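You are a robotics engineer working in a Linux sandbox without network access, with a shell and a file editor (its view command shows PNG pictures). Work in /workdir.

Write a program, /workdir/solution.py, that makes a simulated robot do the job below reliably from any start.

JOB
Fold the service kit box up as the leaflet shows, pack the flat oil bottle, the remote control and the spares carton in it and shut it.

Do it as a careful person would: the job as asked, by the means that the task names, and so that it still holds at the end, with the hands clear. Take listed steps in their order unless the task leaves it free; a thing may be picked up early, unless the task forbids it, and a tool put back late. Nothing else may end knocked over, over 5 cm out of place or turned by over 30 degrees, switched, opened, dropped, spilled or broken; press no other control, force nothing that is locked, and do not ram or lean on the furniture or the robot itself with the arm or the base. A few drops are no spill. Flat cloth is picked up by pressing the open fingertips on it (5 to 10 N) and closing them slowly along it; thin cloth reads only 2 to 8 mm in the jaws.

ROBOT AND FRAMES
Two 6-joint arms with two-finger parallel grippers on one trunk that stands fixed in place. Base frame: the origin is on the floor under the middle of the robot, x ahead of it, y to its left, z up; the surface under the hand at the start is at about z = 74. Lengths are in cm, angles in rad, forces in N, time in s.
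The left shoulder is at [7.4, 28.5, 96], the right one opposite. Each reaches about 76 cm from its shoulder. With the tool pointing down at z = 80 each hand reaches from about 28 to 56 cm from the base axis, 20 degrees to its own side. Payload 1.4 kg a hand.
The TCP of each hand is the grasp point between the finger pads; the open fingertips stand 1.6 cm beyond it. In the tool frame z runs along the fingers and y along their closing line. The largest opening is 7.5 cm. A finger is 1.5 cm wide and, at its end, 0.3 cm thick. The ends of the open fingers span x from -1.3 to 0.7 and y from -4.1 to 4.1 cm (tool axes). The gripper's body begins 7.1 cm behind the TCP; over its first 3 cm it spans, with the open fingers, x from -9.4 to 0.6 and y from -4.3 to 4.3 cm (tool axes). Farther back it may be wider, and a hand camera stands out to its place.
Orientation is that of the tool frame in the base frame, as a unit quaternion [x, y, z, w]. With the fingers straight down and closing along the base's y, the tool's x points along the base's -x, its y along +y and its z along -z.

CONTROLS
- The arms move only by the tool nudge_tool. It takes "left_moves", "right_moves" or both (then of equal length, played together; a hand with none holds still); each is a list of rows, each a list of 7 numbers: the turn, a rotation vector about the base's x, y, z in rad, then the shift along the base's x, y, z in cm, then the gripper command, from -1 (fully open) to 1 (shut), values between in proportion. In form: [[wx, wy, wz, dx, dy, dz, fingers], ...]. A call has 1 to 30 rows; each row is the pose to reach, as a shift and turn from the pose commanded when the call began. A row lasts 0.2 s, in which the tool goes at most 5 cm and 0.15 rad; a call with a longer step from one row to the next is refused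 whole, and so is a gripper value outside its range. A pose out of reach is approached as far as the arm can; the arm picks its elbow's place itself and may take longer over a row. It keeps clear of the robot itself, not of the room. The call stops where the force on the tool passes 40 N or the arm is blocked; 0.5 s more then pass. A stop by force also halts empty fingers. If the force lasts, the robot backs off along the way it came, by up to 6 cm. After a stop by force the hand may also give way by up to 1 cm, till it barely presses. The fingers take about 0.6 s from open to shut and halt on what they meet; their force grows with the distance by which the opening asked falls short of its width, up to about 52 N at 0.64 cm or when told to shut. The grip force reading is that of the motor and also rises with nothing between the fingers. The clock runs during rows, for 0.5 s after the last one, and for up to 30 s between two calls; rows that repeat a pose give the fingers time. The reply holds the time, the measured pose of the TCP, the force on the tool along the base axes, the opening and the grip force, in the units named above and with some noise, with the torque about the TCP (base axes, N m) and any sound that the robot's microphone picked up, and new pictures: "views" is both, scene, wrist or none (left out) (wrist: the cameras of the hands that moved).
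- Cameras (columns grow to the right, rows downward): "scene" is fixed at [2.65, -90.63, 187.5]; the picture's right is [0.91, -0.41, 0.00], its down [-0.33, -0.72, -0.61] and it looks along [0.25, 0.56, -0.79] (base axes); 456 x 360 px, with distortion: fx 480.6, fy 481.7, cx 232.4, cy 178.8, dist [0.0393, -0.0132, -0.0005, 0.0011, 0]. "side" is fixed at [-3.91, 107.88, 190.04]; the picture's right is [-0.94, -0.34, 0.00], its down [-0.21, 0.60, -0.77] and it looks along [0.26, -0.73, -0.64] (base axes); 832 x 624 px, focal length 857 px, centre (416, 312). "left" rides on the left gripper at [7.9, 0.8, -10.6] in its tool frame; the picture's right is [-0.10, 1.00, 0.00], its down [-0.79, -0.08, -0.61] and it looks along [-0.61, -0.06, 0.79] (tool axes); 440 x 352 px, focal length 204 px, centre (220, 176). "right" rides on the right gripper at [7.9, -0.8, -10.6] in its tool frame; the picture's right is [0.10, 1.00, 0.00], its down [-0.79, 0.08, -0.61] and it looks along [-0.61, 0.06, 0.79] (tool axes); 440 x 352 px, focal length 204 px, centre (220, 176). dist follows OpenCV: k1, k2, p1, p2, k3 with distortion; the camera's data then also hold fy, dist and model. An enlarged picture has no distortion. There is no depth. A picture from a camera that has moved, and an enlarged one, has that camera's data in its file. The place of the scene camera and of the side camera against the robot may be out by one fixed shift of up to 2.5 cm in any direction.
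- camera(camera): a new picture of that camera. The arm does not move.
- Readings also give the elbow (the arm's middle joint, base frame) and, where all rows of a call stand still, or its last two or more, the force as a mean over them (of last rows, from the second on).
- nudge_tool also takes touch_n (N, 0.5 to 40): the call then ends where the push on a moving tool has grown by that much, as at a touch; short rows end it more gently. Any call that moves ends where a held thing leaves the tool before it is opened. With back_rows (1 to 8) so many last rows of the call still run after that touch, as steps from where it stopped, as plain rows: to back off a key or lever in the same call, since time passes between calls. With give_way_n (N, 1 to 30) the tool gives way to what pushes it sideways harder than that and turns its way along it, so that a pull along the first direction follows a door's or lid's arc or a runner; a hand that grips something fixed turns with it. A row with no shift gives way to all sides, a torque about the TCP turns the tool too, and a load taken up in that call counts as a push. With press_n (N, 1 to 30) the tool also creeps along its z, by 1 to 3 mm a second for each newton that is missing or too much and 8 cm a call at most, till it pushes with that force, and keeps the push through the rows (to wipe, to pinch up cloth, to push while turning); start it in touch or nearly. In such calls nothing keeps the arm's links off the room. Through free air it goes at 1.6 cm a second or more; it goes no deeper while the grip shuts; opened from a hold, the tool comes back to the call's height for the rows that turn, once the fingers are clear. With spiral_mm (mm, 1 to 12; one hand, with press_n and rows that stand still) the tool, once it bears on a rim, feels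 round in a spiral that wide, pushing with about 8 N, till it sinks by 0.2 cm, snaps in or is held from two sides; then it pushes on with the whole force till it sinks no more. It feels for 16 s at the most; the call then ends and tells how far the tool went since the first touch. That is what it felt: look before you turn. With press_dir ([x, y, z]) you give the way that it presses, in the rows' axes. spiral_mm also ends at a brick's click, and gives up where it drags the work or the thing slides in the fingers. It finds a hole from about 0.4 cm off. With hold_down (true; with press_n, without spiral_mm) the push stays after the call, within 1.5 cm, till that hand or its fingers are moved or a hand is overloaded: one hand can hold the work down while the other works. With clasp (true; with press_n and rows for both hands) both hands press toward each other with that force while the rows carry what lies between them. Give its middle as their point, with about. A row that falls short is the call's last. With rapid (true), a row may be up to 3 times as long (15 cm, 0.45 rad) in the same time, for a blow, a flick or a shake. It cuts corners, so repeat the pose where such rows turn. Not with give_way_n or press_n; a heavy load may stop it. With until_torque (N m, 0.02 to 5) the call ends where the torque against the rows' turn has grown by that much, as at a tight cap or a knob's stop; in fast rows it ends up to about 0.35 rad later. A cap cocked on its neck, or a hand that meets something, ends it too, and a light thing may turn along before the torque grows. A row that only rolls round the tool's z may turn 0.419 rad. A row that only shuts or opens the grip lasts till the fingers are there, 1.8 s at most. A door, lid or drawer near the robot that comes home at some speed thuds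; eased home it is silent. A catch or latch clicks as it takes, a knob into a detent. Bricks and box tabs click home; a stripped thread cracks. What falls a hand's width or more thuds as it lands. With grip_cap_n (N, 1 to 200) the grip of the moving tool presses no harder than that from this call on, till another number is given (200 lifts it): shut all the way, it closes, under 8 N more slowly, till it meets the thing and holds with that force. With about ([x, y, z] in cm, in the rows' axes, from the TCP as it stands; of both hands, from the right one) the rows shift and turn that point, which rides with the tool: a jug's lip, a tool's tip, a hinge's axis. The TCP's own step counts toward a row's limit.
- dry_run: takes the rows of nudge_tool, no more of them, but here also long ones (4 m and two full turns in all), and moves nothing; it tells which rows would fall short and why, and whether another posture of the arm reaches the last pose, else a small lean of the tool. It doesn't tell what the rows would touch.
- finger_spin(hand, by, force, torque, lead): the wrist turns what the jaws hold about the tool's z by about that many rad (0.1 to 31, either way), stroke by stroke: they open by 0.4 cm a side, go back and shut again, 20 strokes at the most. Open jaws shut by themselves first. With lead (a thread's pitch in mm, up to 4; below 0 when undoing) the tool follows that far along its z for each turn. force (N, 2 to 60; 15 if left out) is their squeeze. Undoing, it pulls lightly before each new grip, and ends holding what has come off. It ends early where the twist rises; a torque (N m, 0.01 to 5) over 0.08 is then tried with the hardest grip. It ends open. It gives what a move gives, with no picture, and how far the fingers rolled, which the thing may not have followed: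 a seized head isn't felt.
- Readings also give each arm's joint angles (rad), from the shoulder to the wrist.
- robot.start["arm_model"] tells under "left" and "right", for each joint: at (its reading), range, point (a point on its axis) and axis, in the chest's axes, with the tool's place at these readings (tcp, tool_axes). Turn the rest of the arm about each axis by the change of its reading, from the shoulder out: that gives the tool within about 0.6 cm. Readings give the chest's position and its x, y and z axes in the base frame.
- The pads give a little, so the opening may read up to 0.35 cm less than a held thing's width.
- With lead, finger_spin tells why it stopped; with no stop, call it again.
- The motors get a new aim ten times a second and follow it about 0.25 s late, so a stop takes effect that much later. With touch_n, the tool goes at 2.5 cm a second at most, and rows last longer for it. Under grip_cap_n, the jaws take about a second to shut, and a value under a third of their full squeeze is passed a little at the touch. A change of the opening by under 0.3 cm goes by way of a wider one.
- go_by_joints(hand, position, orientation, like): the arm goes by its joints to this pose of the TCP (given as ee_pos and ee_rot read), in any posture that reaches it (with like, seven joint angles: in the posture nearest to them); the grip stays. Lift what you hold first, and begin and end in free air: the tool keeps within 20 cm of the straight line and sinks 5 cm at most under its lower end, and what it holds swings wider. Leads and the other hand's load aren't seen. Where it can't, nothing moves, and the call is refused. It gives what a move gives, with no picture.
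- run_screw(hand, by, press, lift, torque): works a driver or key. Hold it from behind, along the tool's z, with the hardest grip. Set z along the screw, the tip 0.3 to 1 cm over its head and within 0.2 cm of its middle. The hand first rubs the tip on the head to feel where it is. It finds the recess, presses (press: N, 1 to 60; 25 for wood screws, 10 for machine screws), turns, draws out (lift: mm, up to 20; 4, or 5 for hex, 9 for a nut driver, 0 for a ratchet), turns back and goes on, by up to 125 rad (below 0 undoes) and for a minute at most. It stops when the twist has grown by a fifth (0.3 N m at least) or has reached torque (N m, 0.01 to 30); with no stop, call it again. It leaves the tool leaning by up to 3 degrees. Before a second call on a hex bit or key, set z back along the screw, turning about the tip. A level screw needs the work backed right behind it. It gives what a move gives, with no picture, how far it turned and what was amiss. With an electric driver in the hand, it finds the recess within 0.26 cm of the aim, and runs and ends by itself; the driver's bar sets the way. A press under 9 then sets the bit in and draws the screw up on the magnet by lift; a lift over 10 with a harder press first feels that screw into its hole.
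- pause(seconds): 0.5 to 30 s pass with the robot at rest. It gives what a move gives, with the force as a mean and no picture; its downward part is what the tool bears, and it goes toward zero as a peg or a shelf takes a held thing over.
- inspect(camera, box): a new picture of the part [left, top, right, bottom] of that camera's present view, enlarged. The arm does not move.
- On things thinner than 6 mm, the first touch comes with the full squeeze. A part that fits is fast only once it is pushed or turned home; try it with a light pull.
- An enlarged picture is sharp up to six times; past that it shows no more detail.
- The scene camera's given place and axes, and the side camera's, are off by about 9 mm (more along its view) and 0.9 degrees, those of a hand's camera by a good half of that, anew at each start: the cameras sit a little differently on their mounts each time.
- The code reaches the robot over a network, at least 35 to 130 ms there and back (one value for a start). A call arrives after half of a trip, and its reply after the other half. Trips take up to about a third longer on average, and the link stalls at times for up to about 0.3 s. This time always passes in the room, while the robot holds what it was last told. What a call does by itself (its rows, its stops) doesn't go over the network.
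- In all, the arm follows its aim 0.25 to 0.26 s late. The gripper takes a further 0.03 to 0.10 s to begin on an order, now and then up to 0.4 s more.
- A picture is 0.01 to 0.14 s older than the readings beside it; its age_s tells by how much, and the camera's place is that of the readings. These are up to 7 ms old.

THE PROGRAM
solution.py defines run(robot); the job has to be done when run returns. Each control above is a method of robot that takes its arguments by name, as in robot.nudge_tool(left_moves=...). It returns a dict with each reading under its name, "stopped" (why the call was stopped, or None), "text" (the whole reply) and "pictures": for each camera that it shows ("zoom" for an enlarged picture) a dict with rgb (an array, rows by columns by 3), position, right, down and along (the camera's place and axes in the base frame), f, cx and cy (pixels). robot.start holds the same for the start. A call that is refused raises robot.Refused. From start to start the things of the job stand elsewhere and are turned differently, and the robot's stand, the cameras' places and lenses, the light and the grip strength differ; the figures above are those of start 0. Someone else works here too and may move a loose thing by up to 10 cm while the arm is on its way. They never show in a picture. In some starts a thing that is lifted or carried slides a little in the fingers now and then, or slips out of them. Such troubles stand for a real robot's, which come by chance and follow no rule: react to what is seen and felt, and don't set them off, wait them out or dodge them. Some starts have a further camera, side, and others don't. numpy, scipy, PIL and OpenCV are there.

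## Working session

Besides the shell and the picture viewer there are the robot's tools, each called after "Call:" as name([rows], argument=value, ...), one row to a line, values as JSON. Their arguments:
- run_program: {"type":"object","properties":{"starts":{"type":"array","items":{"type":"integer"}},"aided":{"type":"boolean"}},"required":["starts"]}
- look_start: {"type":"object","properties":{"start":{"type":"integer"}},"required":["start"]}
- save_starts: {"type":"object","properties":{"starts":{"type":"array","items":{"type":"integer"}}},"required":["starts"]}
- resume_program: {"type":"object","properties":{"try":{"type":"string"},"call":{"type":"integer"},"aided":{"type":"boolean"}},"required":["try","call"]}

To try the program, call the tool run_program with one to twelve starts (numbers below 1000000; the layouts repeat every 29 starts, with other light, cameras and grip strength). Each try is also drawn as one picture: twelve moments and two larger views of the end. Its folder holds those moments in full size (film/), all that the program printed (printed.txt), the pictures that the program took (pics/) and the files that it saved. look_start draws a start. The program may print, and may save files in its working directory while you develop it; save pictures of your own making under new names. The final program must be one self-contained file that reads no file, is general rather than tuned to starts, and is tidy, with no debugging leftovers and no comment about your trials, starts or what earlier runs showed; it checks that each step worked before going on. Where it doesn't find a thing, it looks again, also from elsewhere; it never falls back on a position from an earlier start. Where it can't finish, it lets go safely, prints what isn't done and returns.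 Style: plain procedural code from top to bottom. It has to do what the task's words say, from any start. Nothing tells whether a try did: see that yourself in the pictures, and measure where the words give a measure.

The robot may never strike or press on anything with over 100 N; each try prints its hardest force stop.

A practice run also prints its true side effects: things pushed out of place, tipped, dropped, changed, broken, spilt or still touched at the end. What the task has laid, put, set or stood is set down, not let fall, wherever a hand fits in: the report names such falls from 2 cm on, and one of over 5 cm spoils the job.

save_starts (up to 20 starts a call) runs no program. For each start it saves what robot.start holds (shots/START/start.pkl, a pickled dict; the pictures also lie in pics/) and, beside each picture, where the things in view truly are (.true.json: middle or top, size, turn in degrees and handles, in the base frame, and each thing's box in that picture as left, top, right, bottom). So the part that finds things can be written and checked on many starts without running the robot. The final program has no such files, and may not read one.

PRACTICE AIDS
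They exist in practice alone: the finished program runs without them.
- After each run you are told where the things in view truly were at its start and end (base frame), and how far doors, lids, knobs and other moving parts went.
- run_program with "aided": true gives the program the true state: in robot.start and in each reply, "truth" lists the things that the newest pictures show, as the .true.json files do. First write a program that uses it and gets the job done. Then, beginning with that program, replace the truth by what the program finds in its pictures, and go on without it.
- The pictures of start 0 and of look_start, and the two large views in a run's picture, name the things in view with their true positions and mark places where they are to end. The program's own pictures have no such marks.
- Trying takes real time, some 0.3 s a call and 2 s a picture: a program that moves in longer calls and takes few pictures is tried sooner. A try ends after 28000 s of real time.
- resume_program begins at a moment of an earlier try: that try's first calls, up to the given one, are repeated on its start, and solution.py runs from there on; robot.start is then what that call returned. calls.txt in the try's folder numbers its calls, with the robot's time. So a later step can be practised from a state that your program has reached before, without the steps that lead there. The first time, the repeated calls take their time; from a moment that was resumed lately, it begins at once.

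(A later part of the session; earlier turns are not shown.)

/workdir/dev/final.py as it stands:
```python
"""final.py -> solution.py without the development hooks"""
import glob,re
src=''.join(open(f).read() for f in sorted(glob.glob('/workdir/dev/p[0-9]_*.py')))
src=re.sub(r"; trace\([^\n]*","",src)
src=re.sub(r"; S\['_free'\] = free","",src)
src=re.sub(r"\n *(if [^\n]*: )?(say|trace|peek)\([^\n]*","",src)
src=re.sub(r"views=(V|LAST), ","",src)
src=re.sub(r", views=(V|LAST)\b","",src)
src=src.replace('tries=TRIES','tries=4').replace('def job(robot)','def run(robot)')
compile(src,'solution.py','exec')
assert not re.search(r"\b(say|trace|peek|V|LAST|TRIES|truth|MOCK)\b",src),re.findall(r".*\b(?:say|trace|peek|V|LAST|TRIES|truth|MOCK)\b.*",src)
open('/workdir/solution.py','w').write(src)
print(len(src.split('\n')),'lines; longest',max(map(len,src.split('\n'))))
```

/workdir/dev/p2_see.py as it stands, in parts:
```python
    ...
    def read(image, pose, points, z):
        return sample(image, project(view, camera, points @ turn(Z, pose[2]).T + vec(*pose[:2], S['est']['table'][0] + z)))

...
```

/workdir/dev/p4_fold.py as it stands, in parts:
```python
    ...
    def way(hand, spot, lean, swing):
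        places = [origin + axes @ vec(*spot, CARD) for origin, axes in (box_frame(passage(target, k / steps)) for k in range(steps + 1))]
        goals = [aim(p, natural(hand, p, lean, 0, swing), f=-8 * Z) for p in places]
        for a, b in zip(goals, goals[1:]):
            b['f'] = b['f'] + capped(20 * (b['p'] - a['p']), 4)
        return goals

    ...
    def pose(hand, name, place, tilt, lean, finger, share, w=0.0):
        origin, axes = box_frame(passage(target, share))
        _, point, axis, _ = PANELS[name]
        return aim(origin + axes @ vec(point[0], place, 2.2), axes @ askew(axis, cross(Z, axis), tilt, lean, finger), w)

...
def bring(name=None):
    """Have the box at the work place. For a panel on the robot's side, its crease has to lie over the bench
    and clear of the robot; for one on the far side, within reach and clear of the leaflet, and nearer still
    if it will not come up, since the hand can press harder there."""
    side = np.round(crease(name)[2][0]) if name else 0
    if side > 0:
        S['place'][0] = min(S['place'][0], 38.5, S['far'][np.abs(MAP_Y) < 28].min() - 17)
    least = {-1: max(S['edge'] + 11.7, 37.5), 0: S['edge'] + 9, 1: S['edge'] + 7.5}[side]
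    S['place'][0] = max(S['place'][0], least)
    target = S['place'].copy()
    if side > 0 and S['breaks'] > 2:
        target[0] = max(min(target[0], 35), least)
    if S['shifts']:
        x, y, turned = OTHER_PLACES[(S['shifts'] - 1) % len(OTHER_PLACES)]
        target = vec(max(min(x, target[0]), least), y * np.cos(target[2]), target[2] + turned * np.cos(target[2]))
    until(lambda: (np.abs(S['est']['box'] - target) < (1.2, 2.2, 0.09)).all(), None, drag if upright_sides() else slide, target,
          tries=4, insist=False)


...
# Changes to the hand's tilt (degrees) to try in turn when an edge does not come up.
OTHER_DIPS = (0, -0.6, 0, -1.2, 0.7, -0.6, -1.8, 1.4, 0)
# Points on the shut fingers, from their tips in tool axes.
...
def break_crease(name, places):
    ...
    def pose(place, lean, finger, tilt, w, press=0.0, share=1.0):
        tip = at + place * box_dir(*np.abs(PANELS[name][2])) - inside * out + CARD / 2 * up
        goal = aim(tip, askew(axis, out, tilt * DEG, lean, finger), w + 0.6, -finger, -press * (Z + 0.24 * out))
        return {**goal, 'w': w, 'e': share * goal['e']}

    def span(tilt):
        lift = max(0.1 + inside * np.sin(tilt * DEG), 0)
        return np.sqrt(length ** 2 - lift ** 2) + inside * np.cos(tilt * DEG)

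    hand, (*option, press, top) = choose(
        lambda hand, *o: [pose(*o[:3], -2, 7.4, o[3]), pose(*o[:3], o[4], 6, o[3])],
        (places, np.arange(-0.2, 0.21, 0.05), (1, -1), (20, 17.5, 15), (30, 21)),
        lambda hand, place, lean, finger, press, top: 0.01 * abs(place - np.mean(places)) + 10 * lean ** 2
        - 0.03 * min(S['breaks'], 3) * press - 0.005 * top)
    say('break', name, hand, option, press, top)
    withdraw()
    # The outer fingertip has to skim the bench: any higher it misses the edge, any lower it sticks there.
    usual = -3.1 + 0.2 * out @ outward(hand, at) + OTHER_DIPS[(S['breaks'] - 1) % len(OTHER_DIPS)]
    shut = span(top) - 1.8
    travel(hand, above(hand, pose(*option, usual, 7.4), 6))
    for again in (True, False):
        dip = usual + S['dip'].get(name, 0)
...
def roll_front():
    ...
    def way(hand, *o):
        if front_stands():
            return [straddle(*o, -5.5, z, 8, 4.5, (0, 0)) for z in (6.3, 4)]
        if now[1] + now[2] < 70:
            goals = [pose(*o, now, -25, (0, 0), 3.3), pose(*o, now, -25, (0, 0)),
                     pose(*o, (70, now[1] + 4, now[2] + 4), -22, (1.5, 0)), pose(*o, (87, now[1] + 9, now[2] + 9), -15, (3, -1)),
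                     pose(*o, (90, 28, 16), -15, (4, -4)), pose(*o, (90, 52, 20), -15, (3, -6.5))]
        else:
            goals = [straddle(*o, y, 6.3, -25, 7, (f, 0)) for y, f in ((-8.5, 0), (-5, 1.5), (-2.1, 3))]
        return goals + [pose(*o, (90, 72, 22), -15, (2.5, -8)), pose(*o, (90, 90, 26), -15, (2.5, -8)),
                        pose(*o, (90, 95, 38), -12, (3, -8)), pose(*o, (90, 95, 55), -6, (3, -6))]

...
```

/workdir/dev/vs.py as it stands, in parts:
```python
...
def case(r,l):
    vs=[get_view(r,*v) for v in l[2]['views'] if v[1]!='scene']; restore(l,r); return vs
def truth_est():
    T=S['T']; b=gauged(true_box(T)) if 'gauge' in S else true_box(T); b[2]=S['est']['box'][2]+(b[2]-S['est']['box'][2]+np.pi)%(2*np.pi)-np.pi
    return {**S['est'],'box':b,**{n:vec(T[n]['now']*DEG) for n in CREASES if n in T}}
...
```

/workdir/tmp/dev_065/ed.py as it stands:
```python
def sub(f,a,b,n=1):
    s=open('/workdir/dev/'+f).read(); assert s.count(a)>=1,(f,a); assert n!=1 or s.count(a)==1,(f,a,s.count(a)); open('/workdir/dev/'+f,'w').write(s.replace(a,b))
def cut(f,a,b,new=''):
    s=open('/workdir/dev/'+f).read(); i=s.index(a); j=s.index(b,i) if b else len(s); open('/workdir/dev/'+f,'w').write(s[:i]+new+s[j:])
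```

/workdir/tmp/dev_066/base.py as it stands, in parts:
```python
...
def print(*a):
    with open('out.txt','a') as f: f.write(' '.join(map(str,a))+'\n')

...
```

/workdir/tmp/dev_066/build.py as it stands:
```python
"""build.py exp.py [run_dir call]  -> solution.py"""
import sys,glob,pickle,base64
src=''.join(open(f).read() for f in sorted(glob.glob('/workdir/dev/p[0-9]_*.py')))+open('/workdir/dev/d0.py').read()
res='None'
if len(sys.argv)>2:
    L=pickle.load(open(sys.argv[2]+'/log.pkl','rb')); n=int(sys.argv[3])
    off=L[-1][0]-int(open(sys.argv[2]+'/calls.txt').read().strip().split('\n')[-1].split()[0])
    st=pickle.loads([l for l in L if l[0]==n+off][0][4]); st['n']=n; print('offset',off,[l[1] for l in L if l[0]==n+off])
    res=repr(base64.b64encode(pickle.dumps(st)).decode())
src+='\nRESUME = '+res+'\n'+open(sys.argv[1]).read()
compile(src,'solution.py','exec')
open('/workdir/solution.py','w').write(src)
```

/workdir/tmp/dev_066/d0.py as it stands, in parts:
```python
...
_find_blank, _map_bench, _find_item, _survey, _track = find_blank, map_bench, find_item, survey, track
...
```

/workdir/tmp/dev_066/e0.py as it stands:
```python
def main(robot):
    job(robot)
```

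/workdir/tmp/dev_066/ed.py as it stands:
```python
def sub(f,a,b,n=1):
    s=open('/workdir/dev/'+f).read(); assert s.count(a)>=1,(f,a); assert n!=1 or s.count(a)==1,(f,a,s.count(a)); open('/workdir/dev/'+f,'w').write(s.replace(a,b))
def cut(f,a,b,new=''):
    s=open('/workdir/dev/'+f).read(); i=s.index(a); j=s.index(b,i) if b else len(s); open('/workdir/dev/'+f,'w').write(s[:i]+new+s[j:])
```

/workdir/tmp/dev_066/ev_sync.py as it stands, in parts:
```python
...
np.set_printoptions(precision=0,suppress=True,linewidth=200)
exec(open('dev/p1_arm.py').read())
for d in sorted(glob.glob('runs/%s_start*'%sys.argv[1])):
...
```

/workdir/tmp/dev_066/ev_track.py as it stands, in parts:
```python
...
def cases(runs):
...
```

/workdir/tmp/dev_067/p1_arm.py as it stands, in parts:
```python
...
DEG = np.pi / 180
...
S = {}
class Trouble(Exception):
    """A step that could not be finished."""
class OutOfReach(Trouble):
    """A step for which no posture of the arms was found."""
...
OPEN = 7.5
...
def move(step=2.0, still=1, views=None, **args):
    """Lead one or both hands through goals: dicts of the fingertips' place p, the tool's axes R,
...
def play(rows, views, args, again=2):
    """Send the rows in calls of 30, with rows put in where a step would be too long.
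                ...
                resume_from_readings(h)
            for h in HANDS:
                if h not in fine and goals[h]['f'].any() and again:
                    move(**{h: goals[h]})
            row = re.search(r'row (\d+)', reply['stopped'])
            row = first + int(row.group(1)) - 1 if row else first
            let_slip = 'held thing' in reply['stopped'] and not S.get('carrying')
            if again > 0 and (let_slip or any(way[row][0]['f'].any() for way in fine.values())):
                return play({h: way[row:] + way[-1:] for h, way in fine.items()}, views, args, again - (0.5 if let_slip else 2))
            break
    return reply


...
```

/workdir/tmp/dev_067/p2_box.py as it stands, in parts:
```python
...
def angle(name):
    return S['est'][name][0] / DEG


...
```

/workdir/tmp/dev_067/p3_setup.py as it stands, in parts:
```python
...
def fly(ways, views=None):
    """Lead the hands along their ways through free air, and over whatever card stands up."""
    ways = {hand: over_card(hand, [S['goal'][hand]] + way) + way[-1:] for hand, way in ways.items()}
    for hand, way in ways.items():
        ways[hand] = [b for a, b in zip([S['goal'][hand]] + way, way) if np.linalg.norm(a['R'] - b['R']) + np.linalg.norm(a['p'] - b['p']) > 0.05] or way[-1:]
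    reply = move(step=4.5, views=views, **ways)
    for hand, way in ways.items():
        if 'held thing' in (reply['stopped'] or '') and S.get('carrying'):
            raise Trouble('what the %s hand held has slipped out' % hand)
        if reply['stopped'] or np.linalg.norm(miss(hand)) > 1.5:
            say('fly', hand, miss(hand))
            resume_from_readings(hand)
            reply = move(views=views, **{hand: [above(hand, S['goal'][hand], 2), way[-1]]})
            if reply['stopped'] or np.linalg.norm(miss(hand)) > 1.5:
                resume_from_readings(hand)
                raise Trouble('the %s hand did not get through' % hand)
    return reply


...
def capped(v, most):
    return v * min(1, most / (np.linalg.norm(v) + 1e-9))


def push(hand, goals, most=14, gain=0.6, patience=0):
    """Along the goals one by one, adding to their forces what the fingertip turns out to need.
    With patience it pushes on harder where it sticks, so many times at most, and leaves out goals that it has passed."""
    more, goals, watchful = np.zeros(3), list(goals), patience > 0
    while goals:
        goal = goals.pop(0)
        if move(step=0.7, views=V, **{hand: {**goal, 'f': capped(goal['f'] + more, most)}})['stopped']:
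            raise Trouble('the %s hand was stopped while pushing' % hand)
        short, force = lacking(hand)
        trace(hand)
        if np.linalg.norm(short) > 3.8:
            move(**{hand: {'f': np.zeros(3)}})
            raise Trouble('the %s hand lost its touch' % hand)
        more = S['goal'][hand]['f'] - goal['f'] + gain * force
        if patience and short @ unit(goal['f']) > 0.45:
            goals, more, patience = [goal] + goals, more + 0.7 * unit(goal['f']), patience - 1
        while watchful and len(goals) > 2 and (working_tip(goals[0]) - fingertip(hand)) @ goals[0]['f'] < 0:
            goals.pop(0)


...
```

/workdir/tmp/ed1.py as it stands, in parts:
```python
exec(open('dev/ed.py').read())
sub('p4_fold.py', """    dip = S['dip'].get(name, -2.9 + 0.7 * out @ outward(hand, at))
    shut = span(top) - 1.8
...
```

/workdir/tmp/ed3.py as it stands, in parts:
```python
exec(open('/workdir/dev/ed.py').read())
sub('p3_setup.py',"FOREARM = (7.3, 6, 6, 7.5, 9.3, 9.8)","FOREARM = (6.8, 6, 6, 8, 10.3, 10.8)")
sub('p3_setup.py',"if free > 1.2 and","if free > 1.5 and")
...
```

```bash
cd /workdir; sed -n 1,30p dev/p2_see.py; sed -n 205,300p dev/p2_see.py; cat dev/p6_job.py; cat dev/ev_track.py
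```

```text
# ---------------------------------------------------------------- seeing

MAP_X, MAP_Y = np.arange(10, 90, 0.5), np.arange(-70, 62, 0.5)
FINGERTIP = vec(0.47, 3.9, 1.57)
# How far a hand's joint readings and its camera's mount may be out; and, from picture to picture,
# how far the joints wander and by how many pixels the blur makes the card grow.
ARM_DOUBT = vec(0.012, 0.02, 0.025, 0.04, 0.04, 0.04, 0.5, 0.25, 0.5, 0.007, 0.007, 0.005)
PLAY = vec(0.001, 0.0015, 0.002, 0.0025, 0.002, 0.0025, 0.3)


def start_estimates(start):
    S['est'] = {'box': np.zeros(3), 'table': vec(74), 'left': np.zeros(12), 'right': np.zeros(12),
                **{name: np.zeros(1) for name in CREASES}}
    S.update(mount={}, cast={}, items={}, felt={}, dip={}, shifts=0, breaks=0, rolls=0, clicked=False, far=np.full(len(MAP_Y), 200.0))
    for hand in HANDS:
        R = Rotation.from_quat(start[hand + '_ee_rot']).as_matrix()
        pic = start['pictures'][hand]
        S['mount'][hand] = (R.T @ (vec(*pic['position']) - start[hand + '_ee_pos']),
                            R.T @ np.column_stack([pic['right'], pic['down'], pic['along']]))


def mount(hand, est):
    at, axes = S['mount'][hand]
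    return at + est[hand][6:9], turn(est[hand][9:]) @ axes


def camera_pose(view, est, play=None):
    hand, play = view['hand'], view['play'] if play is None else play
    return np.array(found)


def calibrate(views):
    """Joint offsets, camera mounts and the blank's place from pictures of the flat blank."""
    tips = {h: find_fingertips(h, [v for v in views if v['hand'] == h]) for h in HANDS}

    def tip_errors(est):
        both = np.array([FINGERTIP * vec(1, -1, 1), FINGERTIP])
        return np.concatenate([(project(views[0], mount(h, est), both) - tips[h]).ravel() / 0.4 for h in HANDS])

    doubt = {'box': vec(2.5, 2.5, 0.07), 'table': vec(0.3), 'left': ARM_DOUBT, 'right': ARM_DOUBT}
    return adjust(views, doubt, (36, 28, 22, 16, 12, 8, 5, 3, 2), PLAY, tip_errors)


# The panels that a step bends together, and angles (degrees) at which it may have left them.
OUTCOMES = {name: ([name], [[a] for a in range(0, 111, 5)]) for name in CREASES}
OUTCOMES['front'] = (['front', 'top', 'inner'], [(0, 0, 0), (0, 10, 0), (0, 20, 0), (20, 10, 0), (32, 12, 3), (42, 12, 5), (52, 33, 70),
                                                 (50, 33, 25), (55, 45, 40), (75, 60, 50), (90, 79, 100)])
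OUTCOMES['lid'] = (['back', 'lid', 'flap'], [(*pair, flap) for flap in (45, 65, 87) for pair in
                                             ((0, 0), (12, 0), (24, 0), (40, 0), (50, 20), (52, 42), (65, 60), (80, 75), (89, 92))])
OUTCOMES[None] = ([], [])


def track(views, name):
    """Bring the box's place and its creases' angles up to date; name is the panel that was last worked on.
    Returns for each view the share of the outline that is where it should be."""
    worked, outcomes = OUTCOMES[name]
    if name in ('side+', 'side-') and angle('ear' + name[-1]) < 30:
        worked = [name, 'ear' + name[-1], 'rear' + name[-1]]
        outcomes = [(a, ear, ear) for a in range(0, 101, 5) for ear in (0, -14, -30) if a > 50 or not ear]
    now = vec(*map(angle, worked))
    doubt = {n: vec(DEG * (5 if angle(n) > 3 or 'ear' in n and angle('side' + n[-1]) > 30 else 0.3)) for n in CREASES}
    doubt['box'] = vec(0.6, 0.6, 0.03)

    def score(angles):
        est = with_angles(dict(zip(worked, angles)))
        return cover(views, est) + 4 * sum(match_edges(view, est, view['play'], 2)[1].sum() for view in views)

    for size, reaches in ((3, (9, 6, 4, 3)), (0.75, (6, 4, 3, 2))):
        box = climb(lambda box: cover(views, {**S['est'], 'box': box}), S['est']['box'], size * vec(1, 1, 0.05), 3)[1]
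        S['est'] = {**S['est'], 'box': box}
        adjust(views, {'box': doubt['box']}, reaches, 2 * PLAY)
        if worked:
            first = max([now] + [vec(*outcome) for outcome in outcomes], key=score)
            steps = vec(*[4 if n in ('top', 'lid') else 8 for n in worked])
            now = climb(lambda angles: score(angles) - 3 * (((angles - first) / steps) ** 2).sum(), first, steps, 1)[1]
            expect(dict(zip(worked, now)))
    return adjust(views, {**doubt, **{n: vec(DEG * (2 if n == 'top' else 6)) for n in worked}}, (4, 3, 2.5, 2), 2 * PLAY)


def from_above(view, image, height=0.0):
    """A picture laid out over the map of the bench, at a height above it; 0 where nothing is seen."""
    cells = np.stack(np.meshgrid(MAP_X, MAP_Y, S['est']['table'] + height, indexing='ij'), -1)[:, :, 0]
    return sample(np.float32(image * view['clear']), project(view, camera_pose(view, S['est']), cells))


def peak(values):
    i, j = np.unravel_index(values.argmax(), values.shape)
    return vec(MAP_X[i], MAP_Y[j])


def find_blank(views):
    """The flat blank's place: the largest patch of card, turned the way in which the outline fits it best."""
    card = sum(from_above(view, ramp(view['warm'], 0.22, 0.36)) for view in views)
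    middle, start, found = peak(cv2.GaussianBlur(card, (0, 0), 14)), S['est'], []
    place = lambda x: {**start, 'box': np.r_[x[:2] - 6 * turn(Z, x[2])[:2, 1], x[2]]}
    for half in (0, np.pi):
        score = lambda x: cover(views, place(x))
        x = max((np.r_[middle, half + a] for a in np.arange(-1.5, 1.6, 0.25)), key=score)
        S['est'] = place(climb(score, x, vec(4, 4, 0.12), 2)[1])
        agree = adjust([dict(view) for view in views], {'box': vec(2, 2, 0.05), 'left': ARM_DOUBT, 'right': ARM_DOUBT},
                       (20, 15, 11, 8, 5, 3, 2), PLAY)
        found.append((agree.mean(), S['est']))
    agree, est = max(found, key=lambda f: f[0])
    S['est'] = est if agree > 0.45 else start
    return agree > 0.45


def first_along_x(cells):
    """For each y of the map the least x whose cell is set."""
    return np.where(cells.any(0), MAP_X[cells.argmax(0)], 200.0)


def map_bench(views):
    """Where the bench begins, how far the leaflet stands at each y, and where the bench is bare."""
    def share(test):
        return sum(from_above(v, test(v['warm'], v['green'], v['light'])) for v in views) / np.maximum(seen, 0.5)

    seen = sum(from_above(view, 1) for view in views)
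    blue = share(lambda warm, green, light: (np.abs(warm + 0.25) < 0.13) & (np.abs(green - 0.02) < 0.08) & (light > -0.7))
    green = share(lambda warm, green, light: (np.abs(warm + 0.15) < 0.15) & (np.abs(green - 0.19) < 0.1) & (light > -0.9))
    brown = share(lambda warm, green, light: (np.abs(warm - 0.35) < 0.2) & (np.abs(green - 0.05) < 0.08) & (light > -0.5))
    white = share(lambda warm, green, light: (np.abs(warm - 0.02) < 0.12) & (np.abs(green) < 0.08) & (light > -0.3))
    front = first_along_x(cv2.erode(np.uint8(blue + green > 0.45), None, iterations=2) > 0) - 1
    front = front[(np.abs(MAP_Y) < 45) & (front < front.min() + 6)]


# ---------------------------------------------------------------- the job

def find_everything():
    views = []
    for stations in (LOOKOUTS, MORE_LOOKOUTS, LOOKOUTS):
        withdraw()
        views += look_around(stations)
        withdraw()
        if find_blank(views[-2 * len(stations):]) and np.median(survey()) > 0.4:
            break
    else:
        raise Trouble('the flat box is not to be made out')
    map_bench(views)
    for name in ITEMS:
        S['views'] = views
        seek(name)
    observe()


def make_room():
    S['place'] = choose_place()
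    say('place', S['place'], 'edge', S['edge'], 'far', S['far'].min())
    for name in ITEMS:
        until(lambda: S['items'][name] is not None and free_place(name) is None, None, park, name)


def fold_box():
    for name in sorted(('side+', 'side-'), key=lambda name: crease(name)[2][0]):
        until(lambda: angle(name) > 80, name, fold_panel, name, tries=9)
        until(lambda: angle(name) > 85, name, fold_panel, name, tries=2, insist=False)
    for name in ('ear+', 'ear-', 'rear+', 'rear-'):
        until(lambda: angle(name) > 76, name, turn_ear, name)
    for name in ('side+', 'side-'):
        until(lambda: angle(name) > 84.5, name, stand_up, name, tries=2, insist=False)
    until(lambda: raised('front') > 30, 'front', fold_panel, 'front', tries=9)
    for name in ('side+', 'side-'):
        until(lambda: angle(name) > 84.5, name, stand_up, name, tries=2, insist=False)
    until(front_stands, 'front', roll_front, tries=6)
    until(lambda: S['clicked'] and front_stands(), 'front', roll_front, tries=2, insist=False)
    for name in ('rear+', 'rear-'):
        until(lambda: angle(name) > 78, name, turn_ear, name)
    for name, least in (('wing+', 84), ('wing-', 84), ('flap', 35)):
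        until(lambda: angle(name) > least, name, fold_panel, name, tries=9)
    until(lambda: angle('back') + angle('lid') > 13, 'lid', raise_back)


def pack_box():
    for name in ITEMS:
        until(lambda: packed(name), None, pack, name, tries=8)


def shut_box():
    until(lambda: angle('back') > 80 and angle('back') + angle('lid') > 172, 'lid', shut_lid, tries=TRIES)


def job(robot):
    start_estimates(robot.start)
    start_arms(robot)
    steps = [('finding the box and the things', find_everything), ('making room', make_room),
             ('folding the box', fold_box), ('packing it', pack_box), ('shutting it', shut_box)]
    try:
        while steps:
            steps[0][1]()
            steps.pop(0)
        withdraw()
        print('The box is folded, packed and shut.')
    except (Trouble, GivenUp) as why:
        print('Stopped because %s. Not done: %s.' % (why, ', '.join(step[0] for step in steps)))
        say('STOPPED', why)
        try:
            release()
        except Trouble as why:
            print('The hands are not clear, because %s.' % why)
exec(open('/workdir/dev/vs.py').read())
import time
def cases(runs):
    for r in runs:
        last=None
        for l in notes(r,'track'):
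            if len([v for v in l[2]['views'] if v[1]!='scene'])<2: continue
            restore(l,r)
            if S['T']['box']['tilt']>10 or (r,l[0]) in(('056_start7',420),('057_start7',420)): continue
            e=truth_est(); key=np.r_[e['box']*(1,1,20),[e[n][0]/DEG/4 for n in CREASES]]
            if last is not None and np.abs(key-last).max()<1: continue
            last=key; yield r,l
def evaluate(runs,show=True):
    out=[]
    for r,l in cases(runs):
        vs=case(r,l); e=truth_est(); name=l[2]['name']; a=_track(vs,name)
        d=S['est']['box']-e['box']; da={n:angle(n)-e[n][0]/DEG for n in CREASES}
        out.append((r,l[0],name,d,da,{n:e[n][0]/DEG for n in CREASES},a))
        bad={n:(round(e[n][0]/DEG),round(angle(n))) for n in CREASES if abs(da[n])>(6 if 'side' in n or 'wing' in n else 9)}
        if show and (bad or np.abs(d*(1,1,20)).max()>.6): print(r,l[0],name,a,d,bad)
    D=np.array([o[3] for o in out]); print(len(out),'box rms',np.sqrt((D**2).mean(0))*(1,1,57),'min agree',np.sort([min(o[6]) for o in out])[:5])
    for g in ('side','ear','rear','wing','flap','front','top','inner','back','lid'):
        t=''
        for lo,hi in ((-9,3),(3,35),(35,200)):
            x=np.array([o[4][n] for o in out for n in CREASES if n.strip('+-')==g and lo<o[5][n]<=hi and (lo>0 or o[2]==n)])
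            if len(x): t+='  (%d..) n%d %.1f±%.1f'%(lo,len(x),np.median(x),x.std())
        print(g,t)
    return out
RUNS=['059_start%d'%k for k in(4,9,11,13,19,21,22,24)]+['056_start7','057_start7','058_start7']
if __name__=='__main__':
    exec(os.environ.get('X',''))
    evaluate(sys.argv[1:] or RUNS)
```

```bash
cd /workdir; cat dev/p5_pack.py; nproc
```

```text
# ---------------------------------------------------------------- the things to be packed

def footprint(name, pose, across=0.0, along=0.0):
    """Points on the bench under a thing at a pose (x, y, turn), with a border round it."""
    half = vec(ITEMS[name][0] / 2 + across, ITEMS[name][1] / 2 + along, 0)
    grid = np.array([(x, y, 0) for x in np.linspace(-1, 1, 5) for y in np.linspace(-1, 1, 7)]) * half
    return grid @ turn(Z, pose[2]).T + vec(*pose[:2], S['est']['table'][0])


def hover(hand, name, goal, heights):
    """Come down over a thing step by step and look at it each time; goal() gives the hand's goal from its pose."""
    seen = False
    for height in heights:
        for _ in range(3):
            before, wanted = S['items'][name], above(hand, goal(), height)
            if margin(hand, goal()) < -0.02:
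                raise Trouble('the %s is out of reach' % name)
            far = np.linalg.norm(wanted['p'] - S['goal'][hand]['p']) > 8
            views = wrist_views(travel(hand, wanted, 'wrist') if far else move(views='wrist', **{hand: wanted}))
            found = find_item(name, views, before)
            if found is None:
                break
            found[2] = before[2] + (found[2] - before[2] + np.pi / 2) % np.pi - np.pi / 2
            S['items'][name], seen = found, True
            if np.linalg.norm(found[:2] - before[:2]) < 0.25 * height:
                break
    if not seen:
        S['items'][name] = None
        raise Trouble('the %s is not where it was' % name)


def draw_in(name):
    """The shut fingertips press on a thing that lies too far off or too near, and draw it to where it can be taken,
    past the box and the other things."""
    _, length, height, body, _, _ = ITEMS[name]
    hand = 'left' if S['items'][name][1] > 0 else 'right'
    things = np.vstack([card_balls()[0]] + [footprint(n, pose) for n, pose in S['items'].items() if n != name and pose is not None])

    def path(aside):
        x, y, turned = S['items'][name]
        ends = [vec(x, y, S['est']['table'][0] + height + 0.25) + way * (2 * body - length) / 4 * turn(Z, turned)[:, 1] for way in (1, -1)]
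        out = outward(hand, ends[0] / 2 + ends[1] / 2)
        reach = (ends[0] / 2 + ends[1] / 2 - SHOULDER[hand]) @ out
        shift = max(37 - x, 5) * X if reach < 42 else -np.clip(reach - 47, 4, 20) * out
        return np.linspace(0, 1, 5)[:, None] * (turn(Z, aside) @ shift) / np.cos(aside) + max(ends, key=lambda p: p @ shift)

    def way(hand, lean, roll, aside):
        points = path(aside)
        return [aim(p, natural(hand, p, lean, roll), f=-7 * Z + capped(p - points[0], 2)) for p in points]

    def cost(hand, lean, roll, aside):
        points = np.vstack([footprint(name, S['items'][name]) + p - path(aside)[0] for p in path(aside)])
        return 0.3 * lean ** 2 + 0.1 * abs(aside) + 0.1 * max(4 - cdist(points[:, :2], things[:, :2]).min(), 0)

    option = choose(way, (np.arange(-0.3, 1.11, 0.1), (-1.57, -1.2, 0, 1.2, 1.57), (0, -0.3, 0.3, -0.6, 0.6)), cost, (hand,), 2)[1]
    say('draw', name, hand, option)
    withdraw()
    hover(hand, name, lambda: {**way(hand, *option)[0], 'w': OPEN}, (8, 5))
    goals = way(hand, *option)
    move(**{hand: [{'w': 0.0}, above(hand, goals[0], 0.8)]})
    settle(hand)
    move(step=0.5, still=2, **{hand: goals[0]}); trace(hand)
    if miss(hand)[2] < -1.2:
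        raise Trouble('the fingertips missed the %s' % name)
    move(step=1, **{hand: [{'f': goals[1]['f']}] + goals[1:]}); trace(hand)
    drawn = S['items'][name] + (goals[-1]['p'] - goals[0]['p']) * vec(1, 1, 0)
    views = wrist_views(move(views='wrist', **{hand: [{'f': np.zeros(3)}, above(hand, goals[-1], 8), {'w': OPEN}]}))
    S['items'][name] = find_item(name, views, drawn)


def grip_pose(pose, z, way, lean, w, swing=0.0):
    """Fingers across a thing that lies at a pose (x, y, turn) on a surface at height z."""
    R = tool_axes(-Z, way * turn(Z, pose[2])[:, 0]) @ turn(X, swing) @ turn(Y, lean)
    return aim(vec(*pose[:2], z + 0.45 + 0.5 * abs(lean)) + 0.6 * np.tan(lean) * unit(R[:, 0] * vec(1, 1, 0)), R, w)


def carry(name, target, z):
    """Take a thing across its width and set it down at a target (x, y, turn) on a surface at height z."""
    width = ITEMS[name][0]

    def ends(hand, first, second, lean, swing):
        return [grip_pose(S['items'][name], S['est']['table'][0], first, lean, width + 2.6, swing),
                grip_pose(target, z, second, lean, width + 1)]

    try:
        hand, option = choose(ends, ((1, -1), (1, -1), np.arange(-0.45, 0.46, 0.15), (-0.15, 0, 0.15)),
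                              lambda hand, first, second, lean, swing: 0.3 * lean ** 2 + 3 * swing ** 2)
    except OutOfReach:
        return draw_in(name)
    say('carry', name, hand, option)
    withdraw()
    hover(hand, name, lambda: ends(hand, *option)[0], (8, 2.8))
    take, put = ends(hand, *option)
    settle(hand)
    move(step=0.8, **{hand: take}); trace(hand)
    if miss(hand)[2] > 0.8:
        raise Trouble('a finger came down on the %s' % name)
    move(still=5, grip_cap_n=25, **{hand: {'w': 0}}); trace(hand)
    holds = lambda: abs(S['reply'][hand + '_grip_width'] - width + 0.15) < 0.6
    if not holds():
        raise Trouble('the fingers missed the %s' % name)
    S['carrying'], S['items'][name] = hand, None
    move(**{hand: above(hand, {**take, 'w': 0}, 3.5)})
    if holds():
        travel(hand, above(hand, {**put, 'w': 0}, 3.5)); trace(hand)
    if not holds():
        raise Trouble('the %s slipped out of the fingers' % name)
    settle(hand)
    move(step=0.8, **{hand: [{**put, 'w': 0}, {'f': -3 * Z}]}); trace(hand)
    S['carrying'], S['items'][name] = None, target.copy()
    move(still=3, grip_cap_n=200, **{hand: {'w': put['w'], 'f': np.zeros(3)}})
    views = wrist_views(move(views='wrist', **{hand: above(hand, put, 9)})); trace(hand)
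    S['items'][name] = find_item(name, views, target)


def seek(name):
    """Find a thing again: in the last pictures, or else from more and more places."""
    views = S.pop('views', [])
    for stations, least in (((), 0.55), (LOOKOUTS, 0.55), (MORE_LOOKOUTS, 0.4)):
        if stations:
            withdraw()
            views = views + look_around(stations)
        S['items'][name] = find_item(name, views, least=least)
        if S['items'][name] is not None:
            return
    raise Trouble('the %s is nowhere to be seen' % name)


def in_the_way(points, place):
    """Which of the points the blank passes over on its way to the work place, or the fingers do there."""
    hit = np.zeros(len(points), bool)
    for share in np.linspace(0, 1, 9):
        origin, axes = box_frame(passage(place, share))
        x, y, _ = ((points - origin) @ axes).T
        for half, low, high in ((15, -13.5, 13.5), (13.5, 13.5, 27), (9.8, -18.6, 32)) + ((6, -22.5, 35.5), (17.5, -15.5, 26)) * int(share):
            hit |= (np.abs(x) < half) & (y > low) & (y < high)
    return hit


def choose_place():
    """Where to work on the box: square to the robot, within both arms' reach, and with few things in the way."""
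    turned = np.pi * np.round(S['est']['box'][2] / np.pi)
    x = min(np.clip(S['edge'] + 12, 38, 42), S['far'][np.abs(MAP_Y) < 28].min() - 17)
    places = [vec(x, y * np.cos(turned), turned) for y in (-9, -11, -7)]
    return min(places, key=lambda place: sum(in_the_way(footprint(n, pose), place).any() for n, pose in S['items'].items()))


def free_place(name):
    """A bare part of the bench for a thing that lies in the box's way; None if it may as well stay."""
    now = S['items'][name]
    if not in_the_way(footprint(name, now), S['place']).any():
        return None
    shoulder = SHOULDER['left' if now[1] > 0 else 'right']
    others = np.vstack([footprint(n, pose) for n, pose in S['items'].items() if n != name and pose is not None] + [np.zeros(3)])
    places = [vec(x, shoulder[1] + y, turned) for x in range(24, 58, 2) for y in range(-22, 23, 2) for turned in (0, np.pi / 2)]
    places.sort(key=lambda p: abs(np.linalg.norm(p[:2] - shoulder[:2]) - 36) + 0.5 * np.linalg.norm(p[:2] - now[:2]))
    for place in places:
        points = footprint(name, place, 2, 0.5)
        cells = np.int32((points[:, :2] - (MAP_X[0], MAP_Y[0])) / 0.5)
        if (S['free'][cells[:, 0], cells[:, 1]].all() and np.linalg.norm(place[:2] - shoulder[:2]) < 52
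                and cdist(points, others).min() > 2 and not in_the_way(points, S['place']).any()):
            return place


def park(name):
    if S['items'][name] is None:
        return seek(name)
    say('park', name, free_place(name))
    carry(name, free_place(name), S['est']['table'][0])


def pack(name):
    if S['items'][name] is None:
        return seek(name)
    bring()
    carry(name, vec(*on_box(*ITEMS[name][5])[:2], S['est']['box'][2]), on_box(0, 0, CARD)[2])


def packed(name):
    if S['items'][name] is None:
        return False
    origin, axes = box_frame()
    return (np.abs((footprint(name, S['items'][name]) - origin) @ axes)[:, :2] < (10.8, 8.8)).all()


# ---------------------------------------------------------------- shutting

def lid_angles(total, flap=None):
    """The lid turned by a total angle from lying flat: first the back wall rises, then the lid bends."""
    return {'back': min(total, 90), 'lid': max(total - 90, 0), 'flap': angle('flap') if flap is None else flap}


def bear_on(frame, place, R, edge):
    """Where the shut fingers' tips are when they touch a lid panel from outside, over a place on it,
    and how far they then stand off the card."""
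    axes, origin = frame
    points = SHUT @ R.T @ axes
    lead = points[(place[1] + points[:, 1] > edge[0]) & (place[1] + points[:, 1] < edge[1]), 2].max()
    return origin + axes @ vec(*place, -CARD / 2 - lead), lead


def lower_lid(upto=145):
    """The shut fingers take the lid up and over while the other hand holds the front wall down."""
    begin = min(angle('back') + angle('lid'), upto - 1)
    frames = {a: panel_frames(with_angles(lid_angles(a)))['lid'] for a in (30, 45, 60, 75, 90, 105, 118, 130, 138, upto)}
    frames[begin] = panel_frames(S['est'])['lid']

    def pose(hand, lean, roll, swing, a, force=2.0):
        R = natural(hand, on_box(0, 5), lean, roll, swing)
        tip, lead = bear_on(frames[a], (0, np.interp(a, (20, 60, 110, 145), (26.9, 26.0, 26.0, 24))), R, (13, 28.3))
        return {**aim(tip, R, f=force * frames[a][0] @ vec(0, -np.interp(a, (30, 60), (1.5, 0)), 1)), 'lead': lead}

    hand, option, hold = choose_pair(
        lambda hand, *o: [pose(hand, *o, a) for a in (begin, 90, 118, upto)], POSTURES,
        lambda hand, lean, roll, swing: 0.15 * (lean ** 2 + swing ** 2) + 0.1 * pose(hand, lean, roll, swing, 90)['lead'],
        [(0.003 * abs(x), on_box(x, -7.95, 5.1)) for x in (-6, -3, 0, 3, 6)], 12, lid_angles(118), lid_angles(132), lid_angles(upto))
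    say('lower', hand, option, 'hold', held(hold))
    withdraw()
    take_hold(OTHER[hand], hold); trace(OTHER[hand])
    start = pose(hand, *option, begin, 0)
    start['p'] = start['p'] + box_dir(0, 4)
    travel(hand, above(hand, start, 6))
    move(**{hand: start})
    for part in ((begin, 30, 45, 60, 75), (90, 105, 118), (130, 138, upto)):
        way = [pose(hand, *option, a) for a in part if a >= begin]
        if way:
            move(step=1.2, views=V, **{hand: way}); trace(hand)
    call('pause', seconds=8)
    back_off(OTHER[hand], 6)
    expect(lid_angles(upto))
    return hand


def stand_behind(hand):
    """The shut fingers stand on the bench against the back wall, as a post. Returns their goal."""
    def post(hand, lean, roll, swing, force=0.0):
        R = natural(hand, on_box(0, 9), lean, roll, swing)
        points = SHUT @ R.T @ box_frame()[1]
        lead = [-points[(points[:, 2] > low) & (points[:, 2] < 4.9), 1].min() for low in (-9, 3.9)]
        return {**aim(on_box(0, 8.5 + lead[0], -points[:, 2].min()), R, f=force * box_dir(0, -0.2, -1)), 'lead': lead}

    card = card_balls()[0]
    card = card[card[:, 2] > on_box(0, 0, 6.5)[2]], 0.3
    posts = ranked(hand, lambda hand, *o: [post(hand, *o, 20)], POSTURES,
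                   lambda hand, *o: 0.2 * (o[0] ** 2 + o[2] ** 2) + 0.1 * post(hand, *o)['lead'][0] - 0.5 * np.diff(post(hand, *o)['lead'])[0])
    option = next((f[1] for f in posts if gap(arm_balls(hand, f[2][0]), card) > 0), None)
    if option is None:
        raise OutOfReach('there is no room behind the box')
    stand = post(hand, *option)
    say('post', option, stand['lead'], stand['R'][:, 2])
    near = lambda y, z: above(hand, {**stand, 'p': stand['p'] + box_dir(0, y)}, z)
    move(**{hand: [near(2, 14), near(2.5, 8), near(1.5, 0.6), near(0, 0.5)]})
    settle(hand)
    move(still=2, **{hand: [stand, post(hand, *option, 20)]}, views=V); trace(hand)
    S['est']['box'] = S['est']['box'] + box_dir(0, 0.2)
    return [near(0, 0), near(2, 1), near(2, 9)]


def tuck_flap(rear):
    """The front hand takes the lid over, with one fingertip on the flap and the other on the lid itself.
    It presses the flap in and leads it down behind the front wall, while the rear hand stands behind the box."""
    front, rests, now, width = OTHER[rear], angle('flap'), 90 + angle('lid'), 3.6

    def pose(hand, place, lean, finger, tilt, a, b, push=(0, 0), off=0.0):
        R, frames = askew(box_dir(1, 0), box_dir(0, -1), tilt * DEG, lean, finger), panel_frames(with_angles(lid_angles(a, b)))
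        across, (axes, origin) = -finger * width * R[:, 1], frames['flap']
        low = min((across @ -frames['lid'][0][:, 2] - CARD / 2) / np.sin(b * DEG), 2.4)
        tip = origin + axes @ vec(place, 28.27 + low, -CARD / 2 - off)
        return aim(tip + 0.5 * abs(lean) * Z, R, width, finger, box_dir(0, *push))

    def press(hand, place, lean, finger, tilt, a, force):
        R = askew(box_dir(1, 0), box_dir(0, -1), tilt * DEG, lean, finger)
        axes, origin = panel_frames(with_angles(lid_angles(a)))['lid']
        return aim(origin + axes @ vec(place, 25.2, -CARD / 2) + 0.5 * abs(lean) * Z, R, width, -finger, -force * Z)

    busy = arm_balls(rear, S['goal'][rear])
    options = ranked(front, lambda hand, *o: [pose(hand, *o, now, rests), pose(hand, *o[:3], 25, 165, 112, (5, -3)), press(hand, *o[:3], -8, 180, 10)],
                     ((-3, 0, 3), np.arange(-0.45, 0.46, 0.15), (1, -1), (25, 35, 45)),
                     lambda hand, place, lean, finger, tilt: 0.01 * abs(place) + 0.4 * lean ** 2 + 0.003 * tilt)
    option = next((f[1] for f in options if gap(arm_balls(front, f[2][0]), busy) > 1.5), None)
    if option is None:
        raise OutOfReach('the flap cannot be reached')
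    say('tuck', option)
    start = pose(front, *option, now, rests, off=2)
    move(**{front: [{**start, 'p': start['p'] + box_dir(0, -7, 1)}, {'p': start['p'] + box_dir(0, -2, 1)}]}, views=V); trace(front)
    move(step=1, **{front: [pose(front, *option, now, rests, off=1), pose(front, *option, now + 3, rests + 8, (2, -3))]}, views=V); trace(front)
    back_off(rear, 5)
    away, option = stand_behind(rear), option[:3]
    push(front, [pose(front, *option, 25, *step) for step in
                 ((150, 72, (3, -3)), (153, 90, (4, -3)), (156, 104, (5, -3)), (160, 112, (5, -3)), (164, 113, (5, -3)),
                  (168, 112, (5, -3)), (171, 106, (4, -3)))], most=14)
    peek()
    push(front, [press(front, *option, *step) for step in ((20, 173, 2), (10, 176, 2), (-2, 178, 2), (-8, 180, 2), (-8, 180, 2))], most=14)
    call('pause', seconds=10)
    peek()
    move(**{rear: away}, views=V); trace(rear)
    move(step=0.7, **{front: [{'f': np.zeros(3)}, above(front, S['goal'][front], 0.7)]}, views=V); trace(front)
    move(step=0.7, **{front: above(front, S['goal'][front], 6)}, views=V); trace(front)
    expect({'back': 90, 'lid': 90, 'flap': 90})


def shut_lid():
    bring()
    tuck_flap(lower_lid())
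2
```

```bash
cd /workdir; rm -rf tmp/dev_069; cp -r dev tmp/dev_069; python3 - <<'E'
exec(open('dev/ed.py').read())
sub('p1_arm.py',"""                return play({h: way[row:] + way[-1:] for h, way in fine.items()}, views, args, again - (0.5 if let_slip else 2))
""","""                wider = lambda goal: {**goal, 'w': min(goal['w'] + 0.5 * (let_slip and again < 2 < goal['w']), OPEN)}
                rest = {h: [(wider(r[0]), *r[1:]) for r in way[row:] + way[-1:]] for h, way in fine.items()}
                return play(rest, views, args, again - (0.5 if let_slip else 2))
""")
sub('p1_arm.py',"rest = {h:","left = {h:")
sub('p1_arm.py',"play(rest,","play(left,")
sub('p1_arm.py',"""    A stop lets both hands go slack: a hand that held the card down does so again, and work on the card goes on.\"\"\"""",
"""    A stop lets both hands go slack: a hand that held the card down does so again, and work on the card goes on,
    with wider jaws if the card keeps brushing both fingers.\"\"\"""")
sub('p3_setup.py',"""        if move(step=0.7, views=V, **{hand: {**goal, 'f': capped(goal['f'] + more, most)}})['stopped']:
            raise Trouble('the %s hand was stopped while pushing' % hand)
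""","""        stopped = move(step=0.7, views=V, **{hand: {**goal, 'f': capped(goal['f'] + more, most)}})['stopped']
        if stopped and 'held thing' in stopped:
            continue
        if stopped:
            raise Trouble('the %s hand was stopped while pushing' % hand)
""")
sub('p3_setup.py',"raise Trouble('the %s hand did not get through' % hand)","raise OutOfReach('the %s hand did not get through' % hand)")
sub('p2_see.py',"""(42, 12, 5), (52, 33, 70),
                                                 (50, 33, 25), (55, 45, 40), (75, 60, 50), (90, 79, 100)])""","""(42, 12, 5), (52, 33, 70),
                                                 (50, 33, 25), (50, 40, 10), (52, 57, 10), (52, 57, 26), (52, 57, 42), (55, 57, 59),
                                                 (55, 45, 40), (75, 60, 50), (90, 79, 100)])""")
sub('p4_fold.py',"if now[1] + now[2] < 70:","if now[1] + now[2] < 100:")
sub('p4_fold.py',"""    least = {-1: max(S['edge'] + 11.7, 37.5), 0: S['edge'] + 9, 1: S['edge'] + 7.5}[side]
    S['place'][0] = max(S['place'][0], least)
    target = S['place'].copy()
    if side > 0 and S['breaks'] > 2:
        target[0] = max(min(target[0], 35), least)
""","""    least = {-1: max(S['edge'] + 11.7, 37.5), 0: S['edge'] + 9, 1: S['edge'] + (5.5 if S['breaks'] > 2 or S['shifts'] else 7.5)}[side]
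    S['place'][0] = max(S['place'][0], least)
    target = S['place'].copy()
""")
sub('p4_fold.py',"""within reach and clear of the leaflet, and nearer still
    if it will not come up, since the hand can press harder there.\"\"\"""","""within reach and clear of the leaflet.\"\"\"""")
sub('p4_fold.py',"- 0.03 * min(S['breaks'], 3) * press","- (0.03 if S['breaks'] % 2 else 0.06) * press")
sub('p4_fold.py',"OTHER_DIPS = (0, -0.6, 0, -1.2, 0.7, -0.6, -1.8, 1.4, 0)","OTHER_DIPS = (0, -0.6, 0.6, -0.6, 0, -1.2, 0.7, -0.6, 1.4)")
sub('p4_fold.py',"[pose(*o[:3], -2, 7.4, o[3]), pose(*o[:3], o[4], 6, o[3])]","[pose(*o[:3], -4, 7.4, o[3]), pose(*o[:3], o[4], 6, o[3])]")
sub('p6_job.py',"fold_panel, name, tries=9","fold_panel, name, tries=12",0)
sub('p6_job.py',"fold_panel, 'front', tries=9","fold_panel, 'front', tries=12")
E
diff -r tmp/dev_069 dev | grep -v '^Only' | head -120; cat dev/mall.sh; ls | head -50; cat dev/ev_roll.py | head -30
```

```text
diff -r tmp/dev_069/p1_arm.py dev/p1_arm.py
217c217,218
<     A stop lets both hands go slack: a hand that held the card down does so again, and work on the card goes on."""
---
>     A stop lets both hands go slack: a hand that held the card down does so again, and work on the card goes on,
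>     with wider jaws if the card keeps brushing both fingers."""
248c249,251
<                 return play({h: way[row:] + way[-1:] for h, way in fine.items()}, views, args, again - (0.5 if let_slip else 2))
---
>                 wider = lambda goal: {**goal, 'w': min(goal['w'] + 0.5 * (let_slip and again < 2 < goal['w']), OPEN)}
>                 left = {h: [(wider(r[0]), *r[1:]) for r in way[row:] + way[-1:]] for h, way in fine.items()}
>                 return play(left, views, args, again - (0.5 if let_slip else 2))
diff -r tmp/dev_069/p2_see.py dev/p2_see.py
223c223,224
<                                                  (50, 33, 25), (55, 45, 40), (75, 60, 50), (90, 79, 100)])
---
>                                                  (50, 33, 25), (50, 40, 10), (52, 57, 10), (52, 57, 26), (52, 57, 42), (55, 57, 59),
>                                                  (55, 45, 40), (75, 60, 50), (90, 79, 100)])
diff -r tmp/dev_069/p3_setup.py dev/p3_setup.py
253c253
<                 raise Trouble('the %s hand did not get through' % hand)
---
>                 raise OutOfReach('the %s hand did not get through' % hand)
334c334,337
<         if move(step=0.7, views=V, **{hand: {**goal, 'f': capped(goal['f'] + more, most)}})['stopped']:
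---
>         stopped = move(step=0.7, views=V, **{hand: {**goal, 'f': capped(goal['f'] + more, most)}})['stopped']
>         if stopped and 'held thing' in stopped:
>             continue
>         if stopped:
diff -r tmp/dev_069/p4_fold.py dev/p4_fold.py
93,94c93
<     and clear of the robot; for one on the far side, within reach and clear of the leaflet, and nearer still
<     if it will not come up, since the hand can press harder there."""
---
>     and clear of the robot; for one on the far side, within reach and clear of the leaflet."""
98c97
<     least = {-1: max(S['edge'] + 11.7, 37.5), 0: S['edge'] + 9, 1: S['edge'] + 7.5}[side]
---
>     least = {-1: max(S['edge'] + 11.7, 37.5), 0: S['edge'] + 9, 1: S['edge'] + (5.5 if S['breaks'] > 2 or S['shifts'] else 7.5)}[side]
101,102d99
<     if side > 0 and S['breaks'] > 2:
<         target[0] = max(min(target[0], 35), least)
116c113
< OTHER_DIPS = (0, -0.6, 0, -1.2, 0.7, -0.6, -1.8, 1.4, 0)
---
> OTHER_DIPS = (0, -0.6, 0.6, -0.6, 0, -1.2, 0.7, -0.6, 1.4)
155c152
<         lambda hand, *o: [pose(*o[:3], -2, 7.4, o[3]), pose(*o[:3], o[4], 6, o[3])],
---
>         lambda hand, *o: [pose(*o[:3], -4, 7.4, o[3]), pose(*o[:3], o[4], 6, o[3])],
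158c155
<         - 0.03 * min(S['breaks'], 3) * press - 0.005 * top)
---
>         - (0.03 if S['breaks'] % 2 else 0.06) * press - 0.005 * top)
366c363
<         if now[1] + now[2] < 70:
---
>         if now[1] + now[2] < 100:
diff -r tmp/dev_069/p6_job.py dev/p6_job.py
31c31
<         until(lambda: angle(name) > 80, name, fold_panel, name, tries=9)
---
>         until(lambda: angle(name) > 80, name, fold_panel, name, tries=12)
37c37
<     until(lambda: raised('front') > 30, 'front', fold_panel, 'front', tries=9)
---
>     until(lambda: raised('front') > 30, 'front', fold_panel, 'front', tries=12)
45c45
<         until(lambda: angle(name) > least, name, fold_panel, name, tries=9)
---
>         until(lambda: angle(name) > least, name, fold_panel, name, tries=12)
cd /workdir
echo $@ | tr ' ' '\n' | OMP_NUM_THREADS=1 xargs -P2 -I{} sh -c 'python3 dev/mock.py {} > tmp/mock{}.txt 2>&1'
for n in $@; do echo "== $n: $(grep -E 'TROUBLE|STOPPED|ARMS|Error|route|drag|draw|park|cpu' tmp/mock$n.txt | sed -E 's/^\[[0-9]+\] //; s/\(.*//; s/\[.*//' | uniq -c | sed -E 's/^ +1 //; s/^ +//' | tr '\n' ';' | cut -c1-330)"; done
dev
pics
runs
shots
solution.py
start0
tmp
import re,sys,glob
for f in sorted(glob.glob('/workdir/runs/069_start*/out.txt')):
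    lines=open(f).read().split('\n'); r=f.split('/')[-2]
    for i,l in enumerate(lines):
        m=re.match(r'\[(\d+)\] roll (\w+) (\(.*\)) hold',l)
        if not m: continue
        top=inner=0; o=[]; mt=0; on=False; end=''
        for k in lines[i+1:]:
            a=re.search(r'top=(-?\d+)',k); top=int(a.group(1)) if a else top
            a=re.search(r'inner=(-?\d+)',k); inner=int(a.group(1)) if a else inner
            mt=max(mt,top)
            d=re.match(r'\[(\d+)\]\s+[RL] \S+?,(-7\.\d),(\S+) miss \S+?,\S+?,(\S+) tilt \S+ w (\S+) (\d+)N f \S+?,\S+?,(\S+)',k)
            if d and float(d.group(3))<4: o.append('%s/%sN/%s/z%s/%d'%(d.group(5),d.group(6),d.group(7),d.group(4),top))
            if 'click' in k: o.append('CLICK')
            if 'STOP' in k and 'held thing' not in k: o.append('STOP')
            if 'SEEN' in k or 'TROUBLE' in k: end='top %d inner %d'%(top,inner)+' TROUBLE'*('TROUBLE' in k); break
        print(r[1:3],r[9:].ljust(3),m.group(2)[0],re.sub(' |np.float64','',m.group(3)),'max',mt,end,'|',' '.join(o[:9]))
```

```bash
cd /workdir; python3 - <<'E'
exec(open('dev/ed.py').read())
sub('p4_fold.py',"if now[1] + now[2] < 100:","if now[1] + now[2] < 95:")
E
python3 dev/build.py dev/e0.py; cat > tmp/evf.py <<'E'
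import sys
sys.argv=['x']
src=open('/workdir/dev/ev_track.py').read().split("if __name__")[0]
exec(src)
for r,l in cases(['069_start94','069_start118','069_start131','069_start120']):
    if l[2]['name']!='front': continue
    vs=case(r,l); e=truth_est(); a=_track(vs,'front')
    print(r,l[0],[round(e[n][0]/DEG) for n in('front','top','inner')],[round(angle(n)) for n in('front','top','inner')],np.round(a,2),flush=True)
E
(OMP_NUM_THREADS=1 timeout 150 python3 tmp/evf.py > tmp/evf.txt 2>&1 &) ; time sh dev/mall.sh 26; cat tmp/evf.txt
```

```text
== 26: park oil bottle ;park remote control ;4 drag left ;draw spares carton left ;cpu 62.4 sim 1283 calls 480;
069_start94 305 [0, 6, 1] [-1, 10, 0] [0.69 0.72]
069_start94 327 [41, 12, 4] [44, 10, 2] [0.72 0.72]
069_start94 360 [52, 58, 11] [52, 63, 10] [0.74 0.7 ]
069_start94 411 [52, 23, 49] [49, 25, 70] [0.66 0.7 ]
069_start94 486 [52, 35, 67] [51, 58, 45] [0.76 0.72]
069_start94 681 [43, 15, 74] [39, 41, 78] [0.8  0.86]
069_start118 302 [0, 6, 1] [-1, 10, -2] [0.69 0.72]
069_start118 321 [41, 11, 3] [43, 10, -1] [0.74 0.72]
069_start118 357 [52, 57, 26] [44, 61, 41] [0.67 0.73]
069_start118 423 [41, 10, 23] [51, 10, 4] [0.47 0.54]
069_start118 498 [52, 21, 28] [52, 41, 3] [0.62 0.56]
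069_start118 574 [52, 21, 26] [53, 36, 6] [0.69 0.58]
069_start118 668 [46, 21, 38] [46, 39, 15] [0.71 0.75]
069_start131 304 [0, 7, 0] [0, 10, -3] [0.68 0.68]
069_start131 323 [41, 13, 3] [44, 6, 5] [0.72 0.69]
069_start131 357 [90, 79, 100] [89, 81, 104] [0.72 0.7 ]
069_start120 338 [0, 6, 1] [0, 10, -2] [0.66 0.74]
069_start120 359 [40, 16, 4] [40, 11, 10] [0.73 0.76]
069_start120 423 [90, 81, 98] [89, 86, 99] [0.71 0.79]
real	1m4.546s
user	0m56.935s
sys	0m0.726s
```

```bash
cd /workdir; python3 - <<'E'
exec(open('dev/ed.py').read())
sub('p4_fold.py',"if now[1] + now[2] < 95:","if now[1] + now[2] < 100:")
E
python3 dev/final.py; python3 -m py_compile solution.py && wc solution.py; grep -nE "say\(|trace\(|peek\(|\bV\b|LAST|TRIES|_free|truth|open\(" solution.py; python3 -m pyflakes solution.py 2>&1 | head; rm -rf tmp/dev_070; cp -r dev tmp/dev_070; cp solution.py tmp/solution_070.py
```

```text
1955 lines; longest 158
 1954 13440 96162 solution.py
python3.13: No module named pyflakes
```

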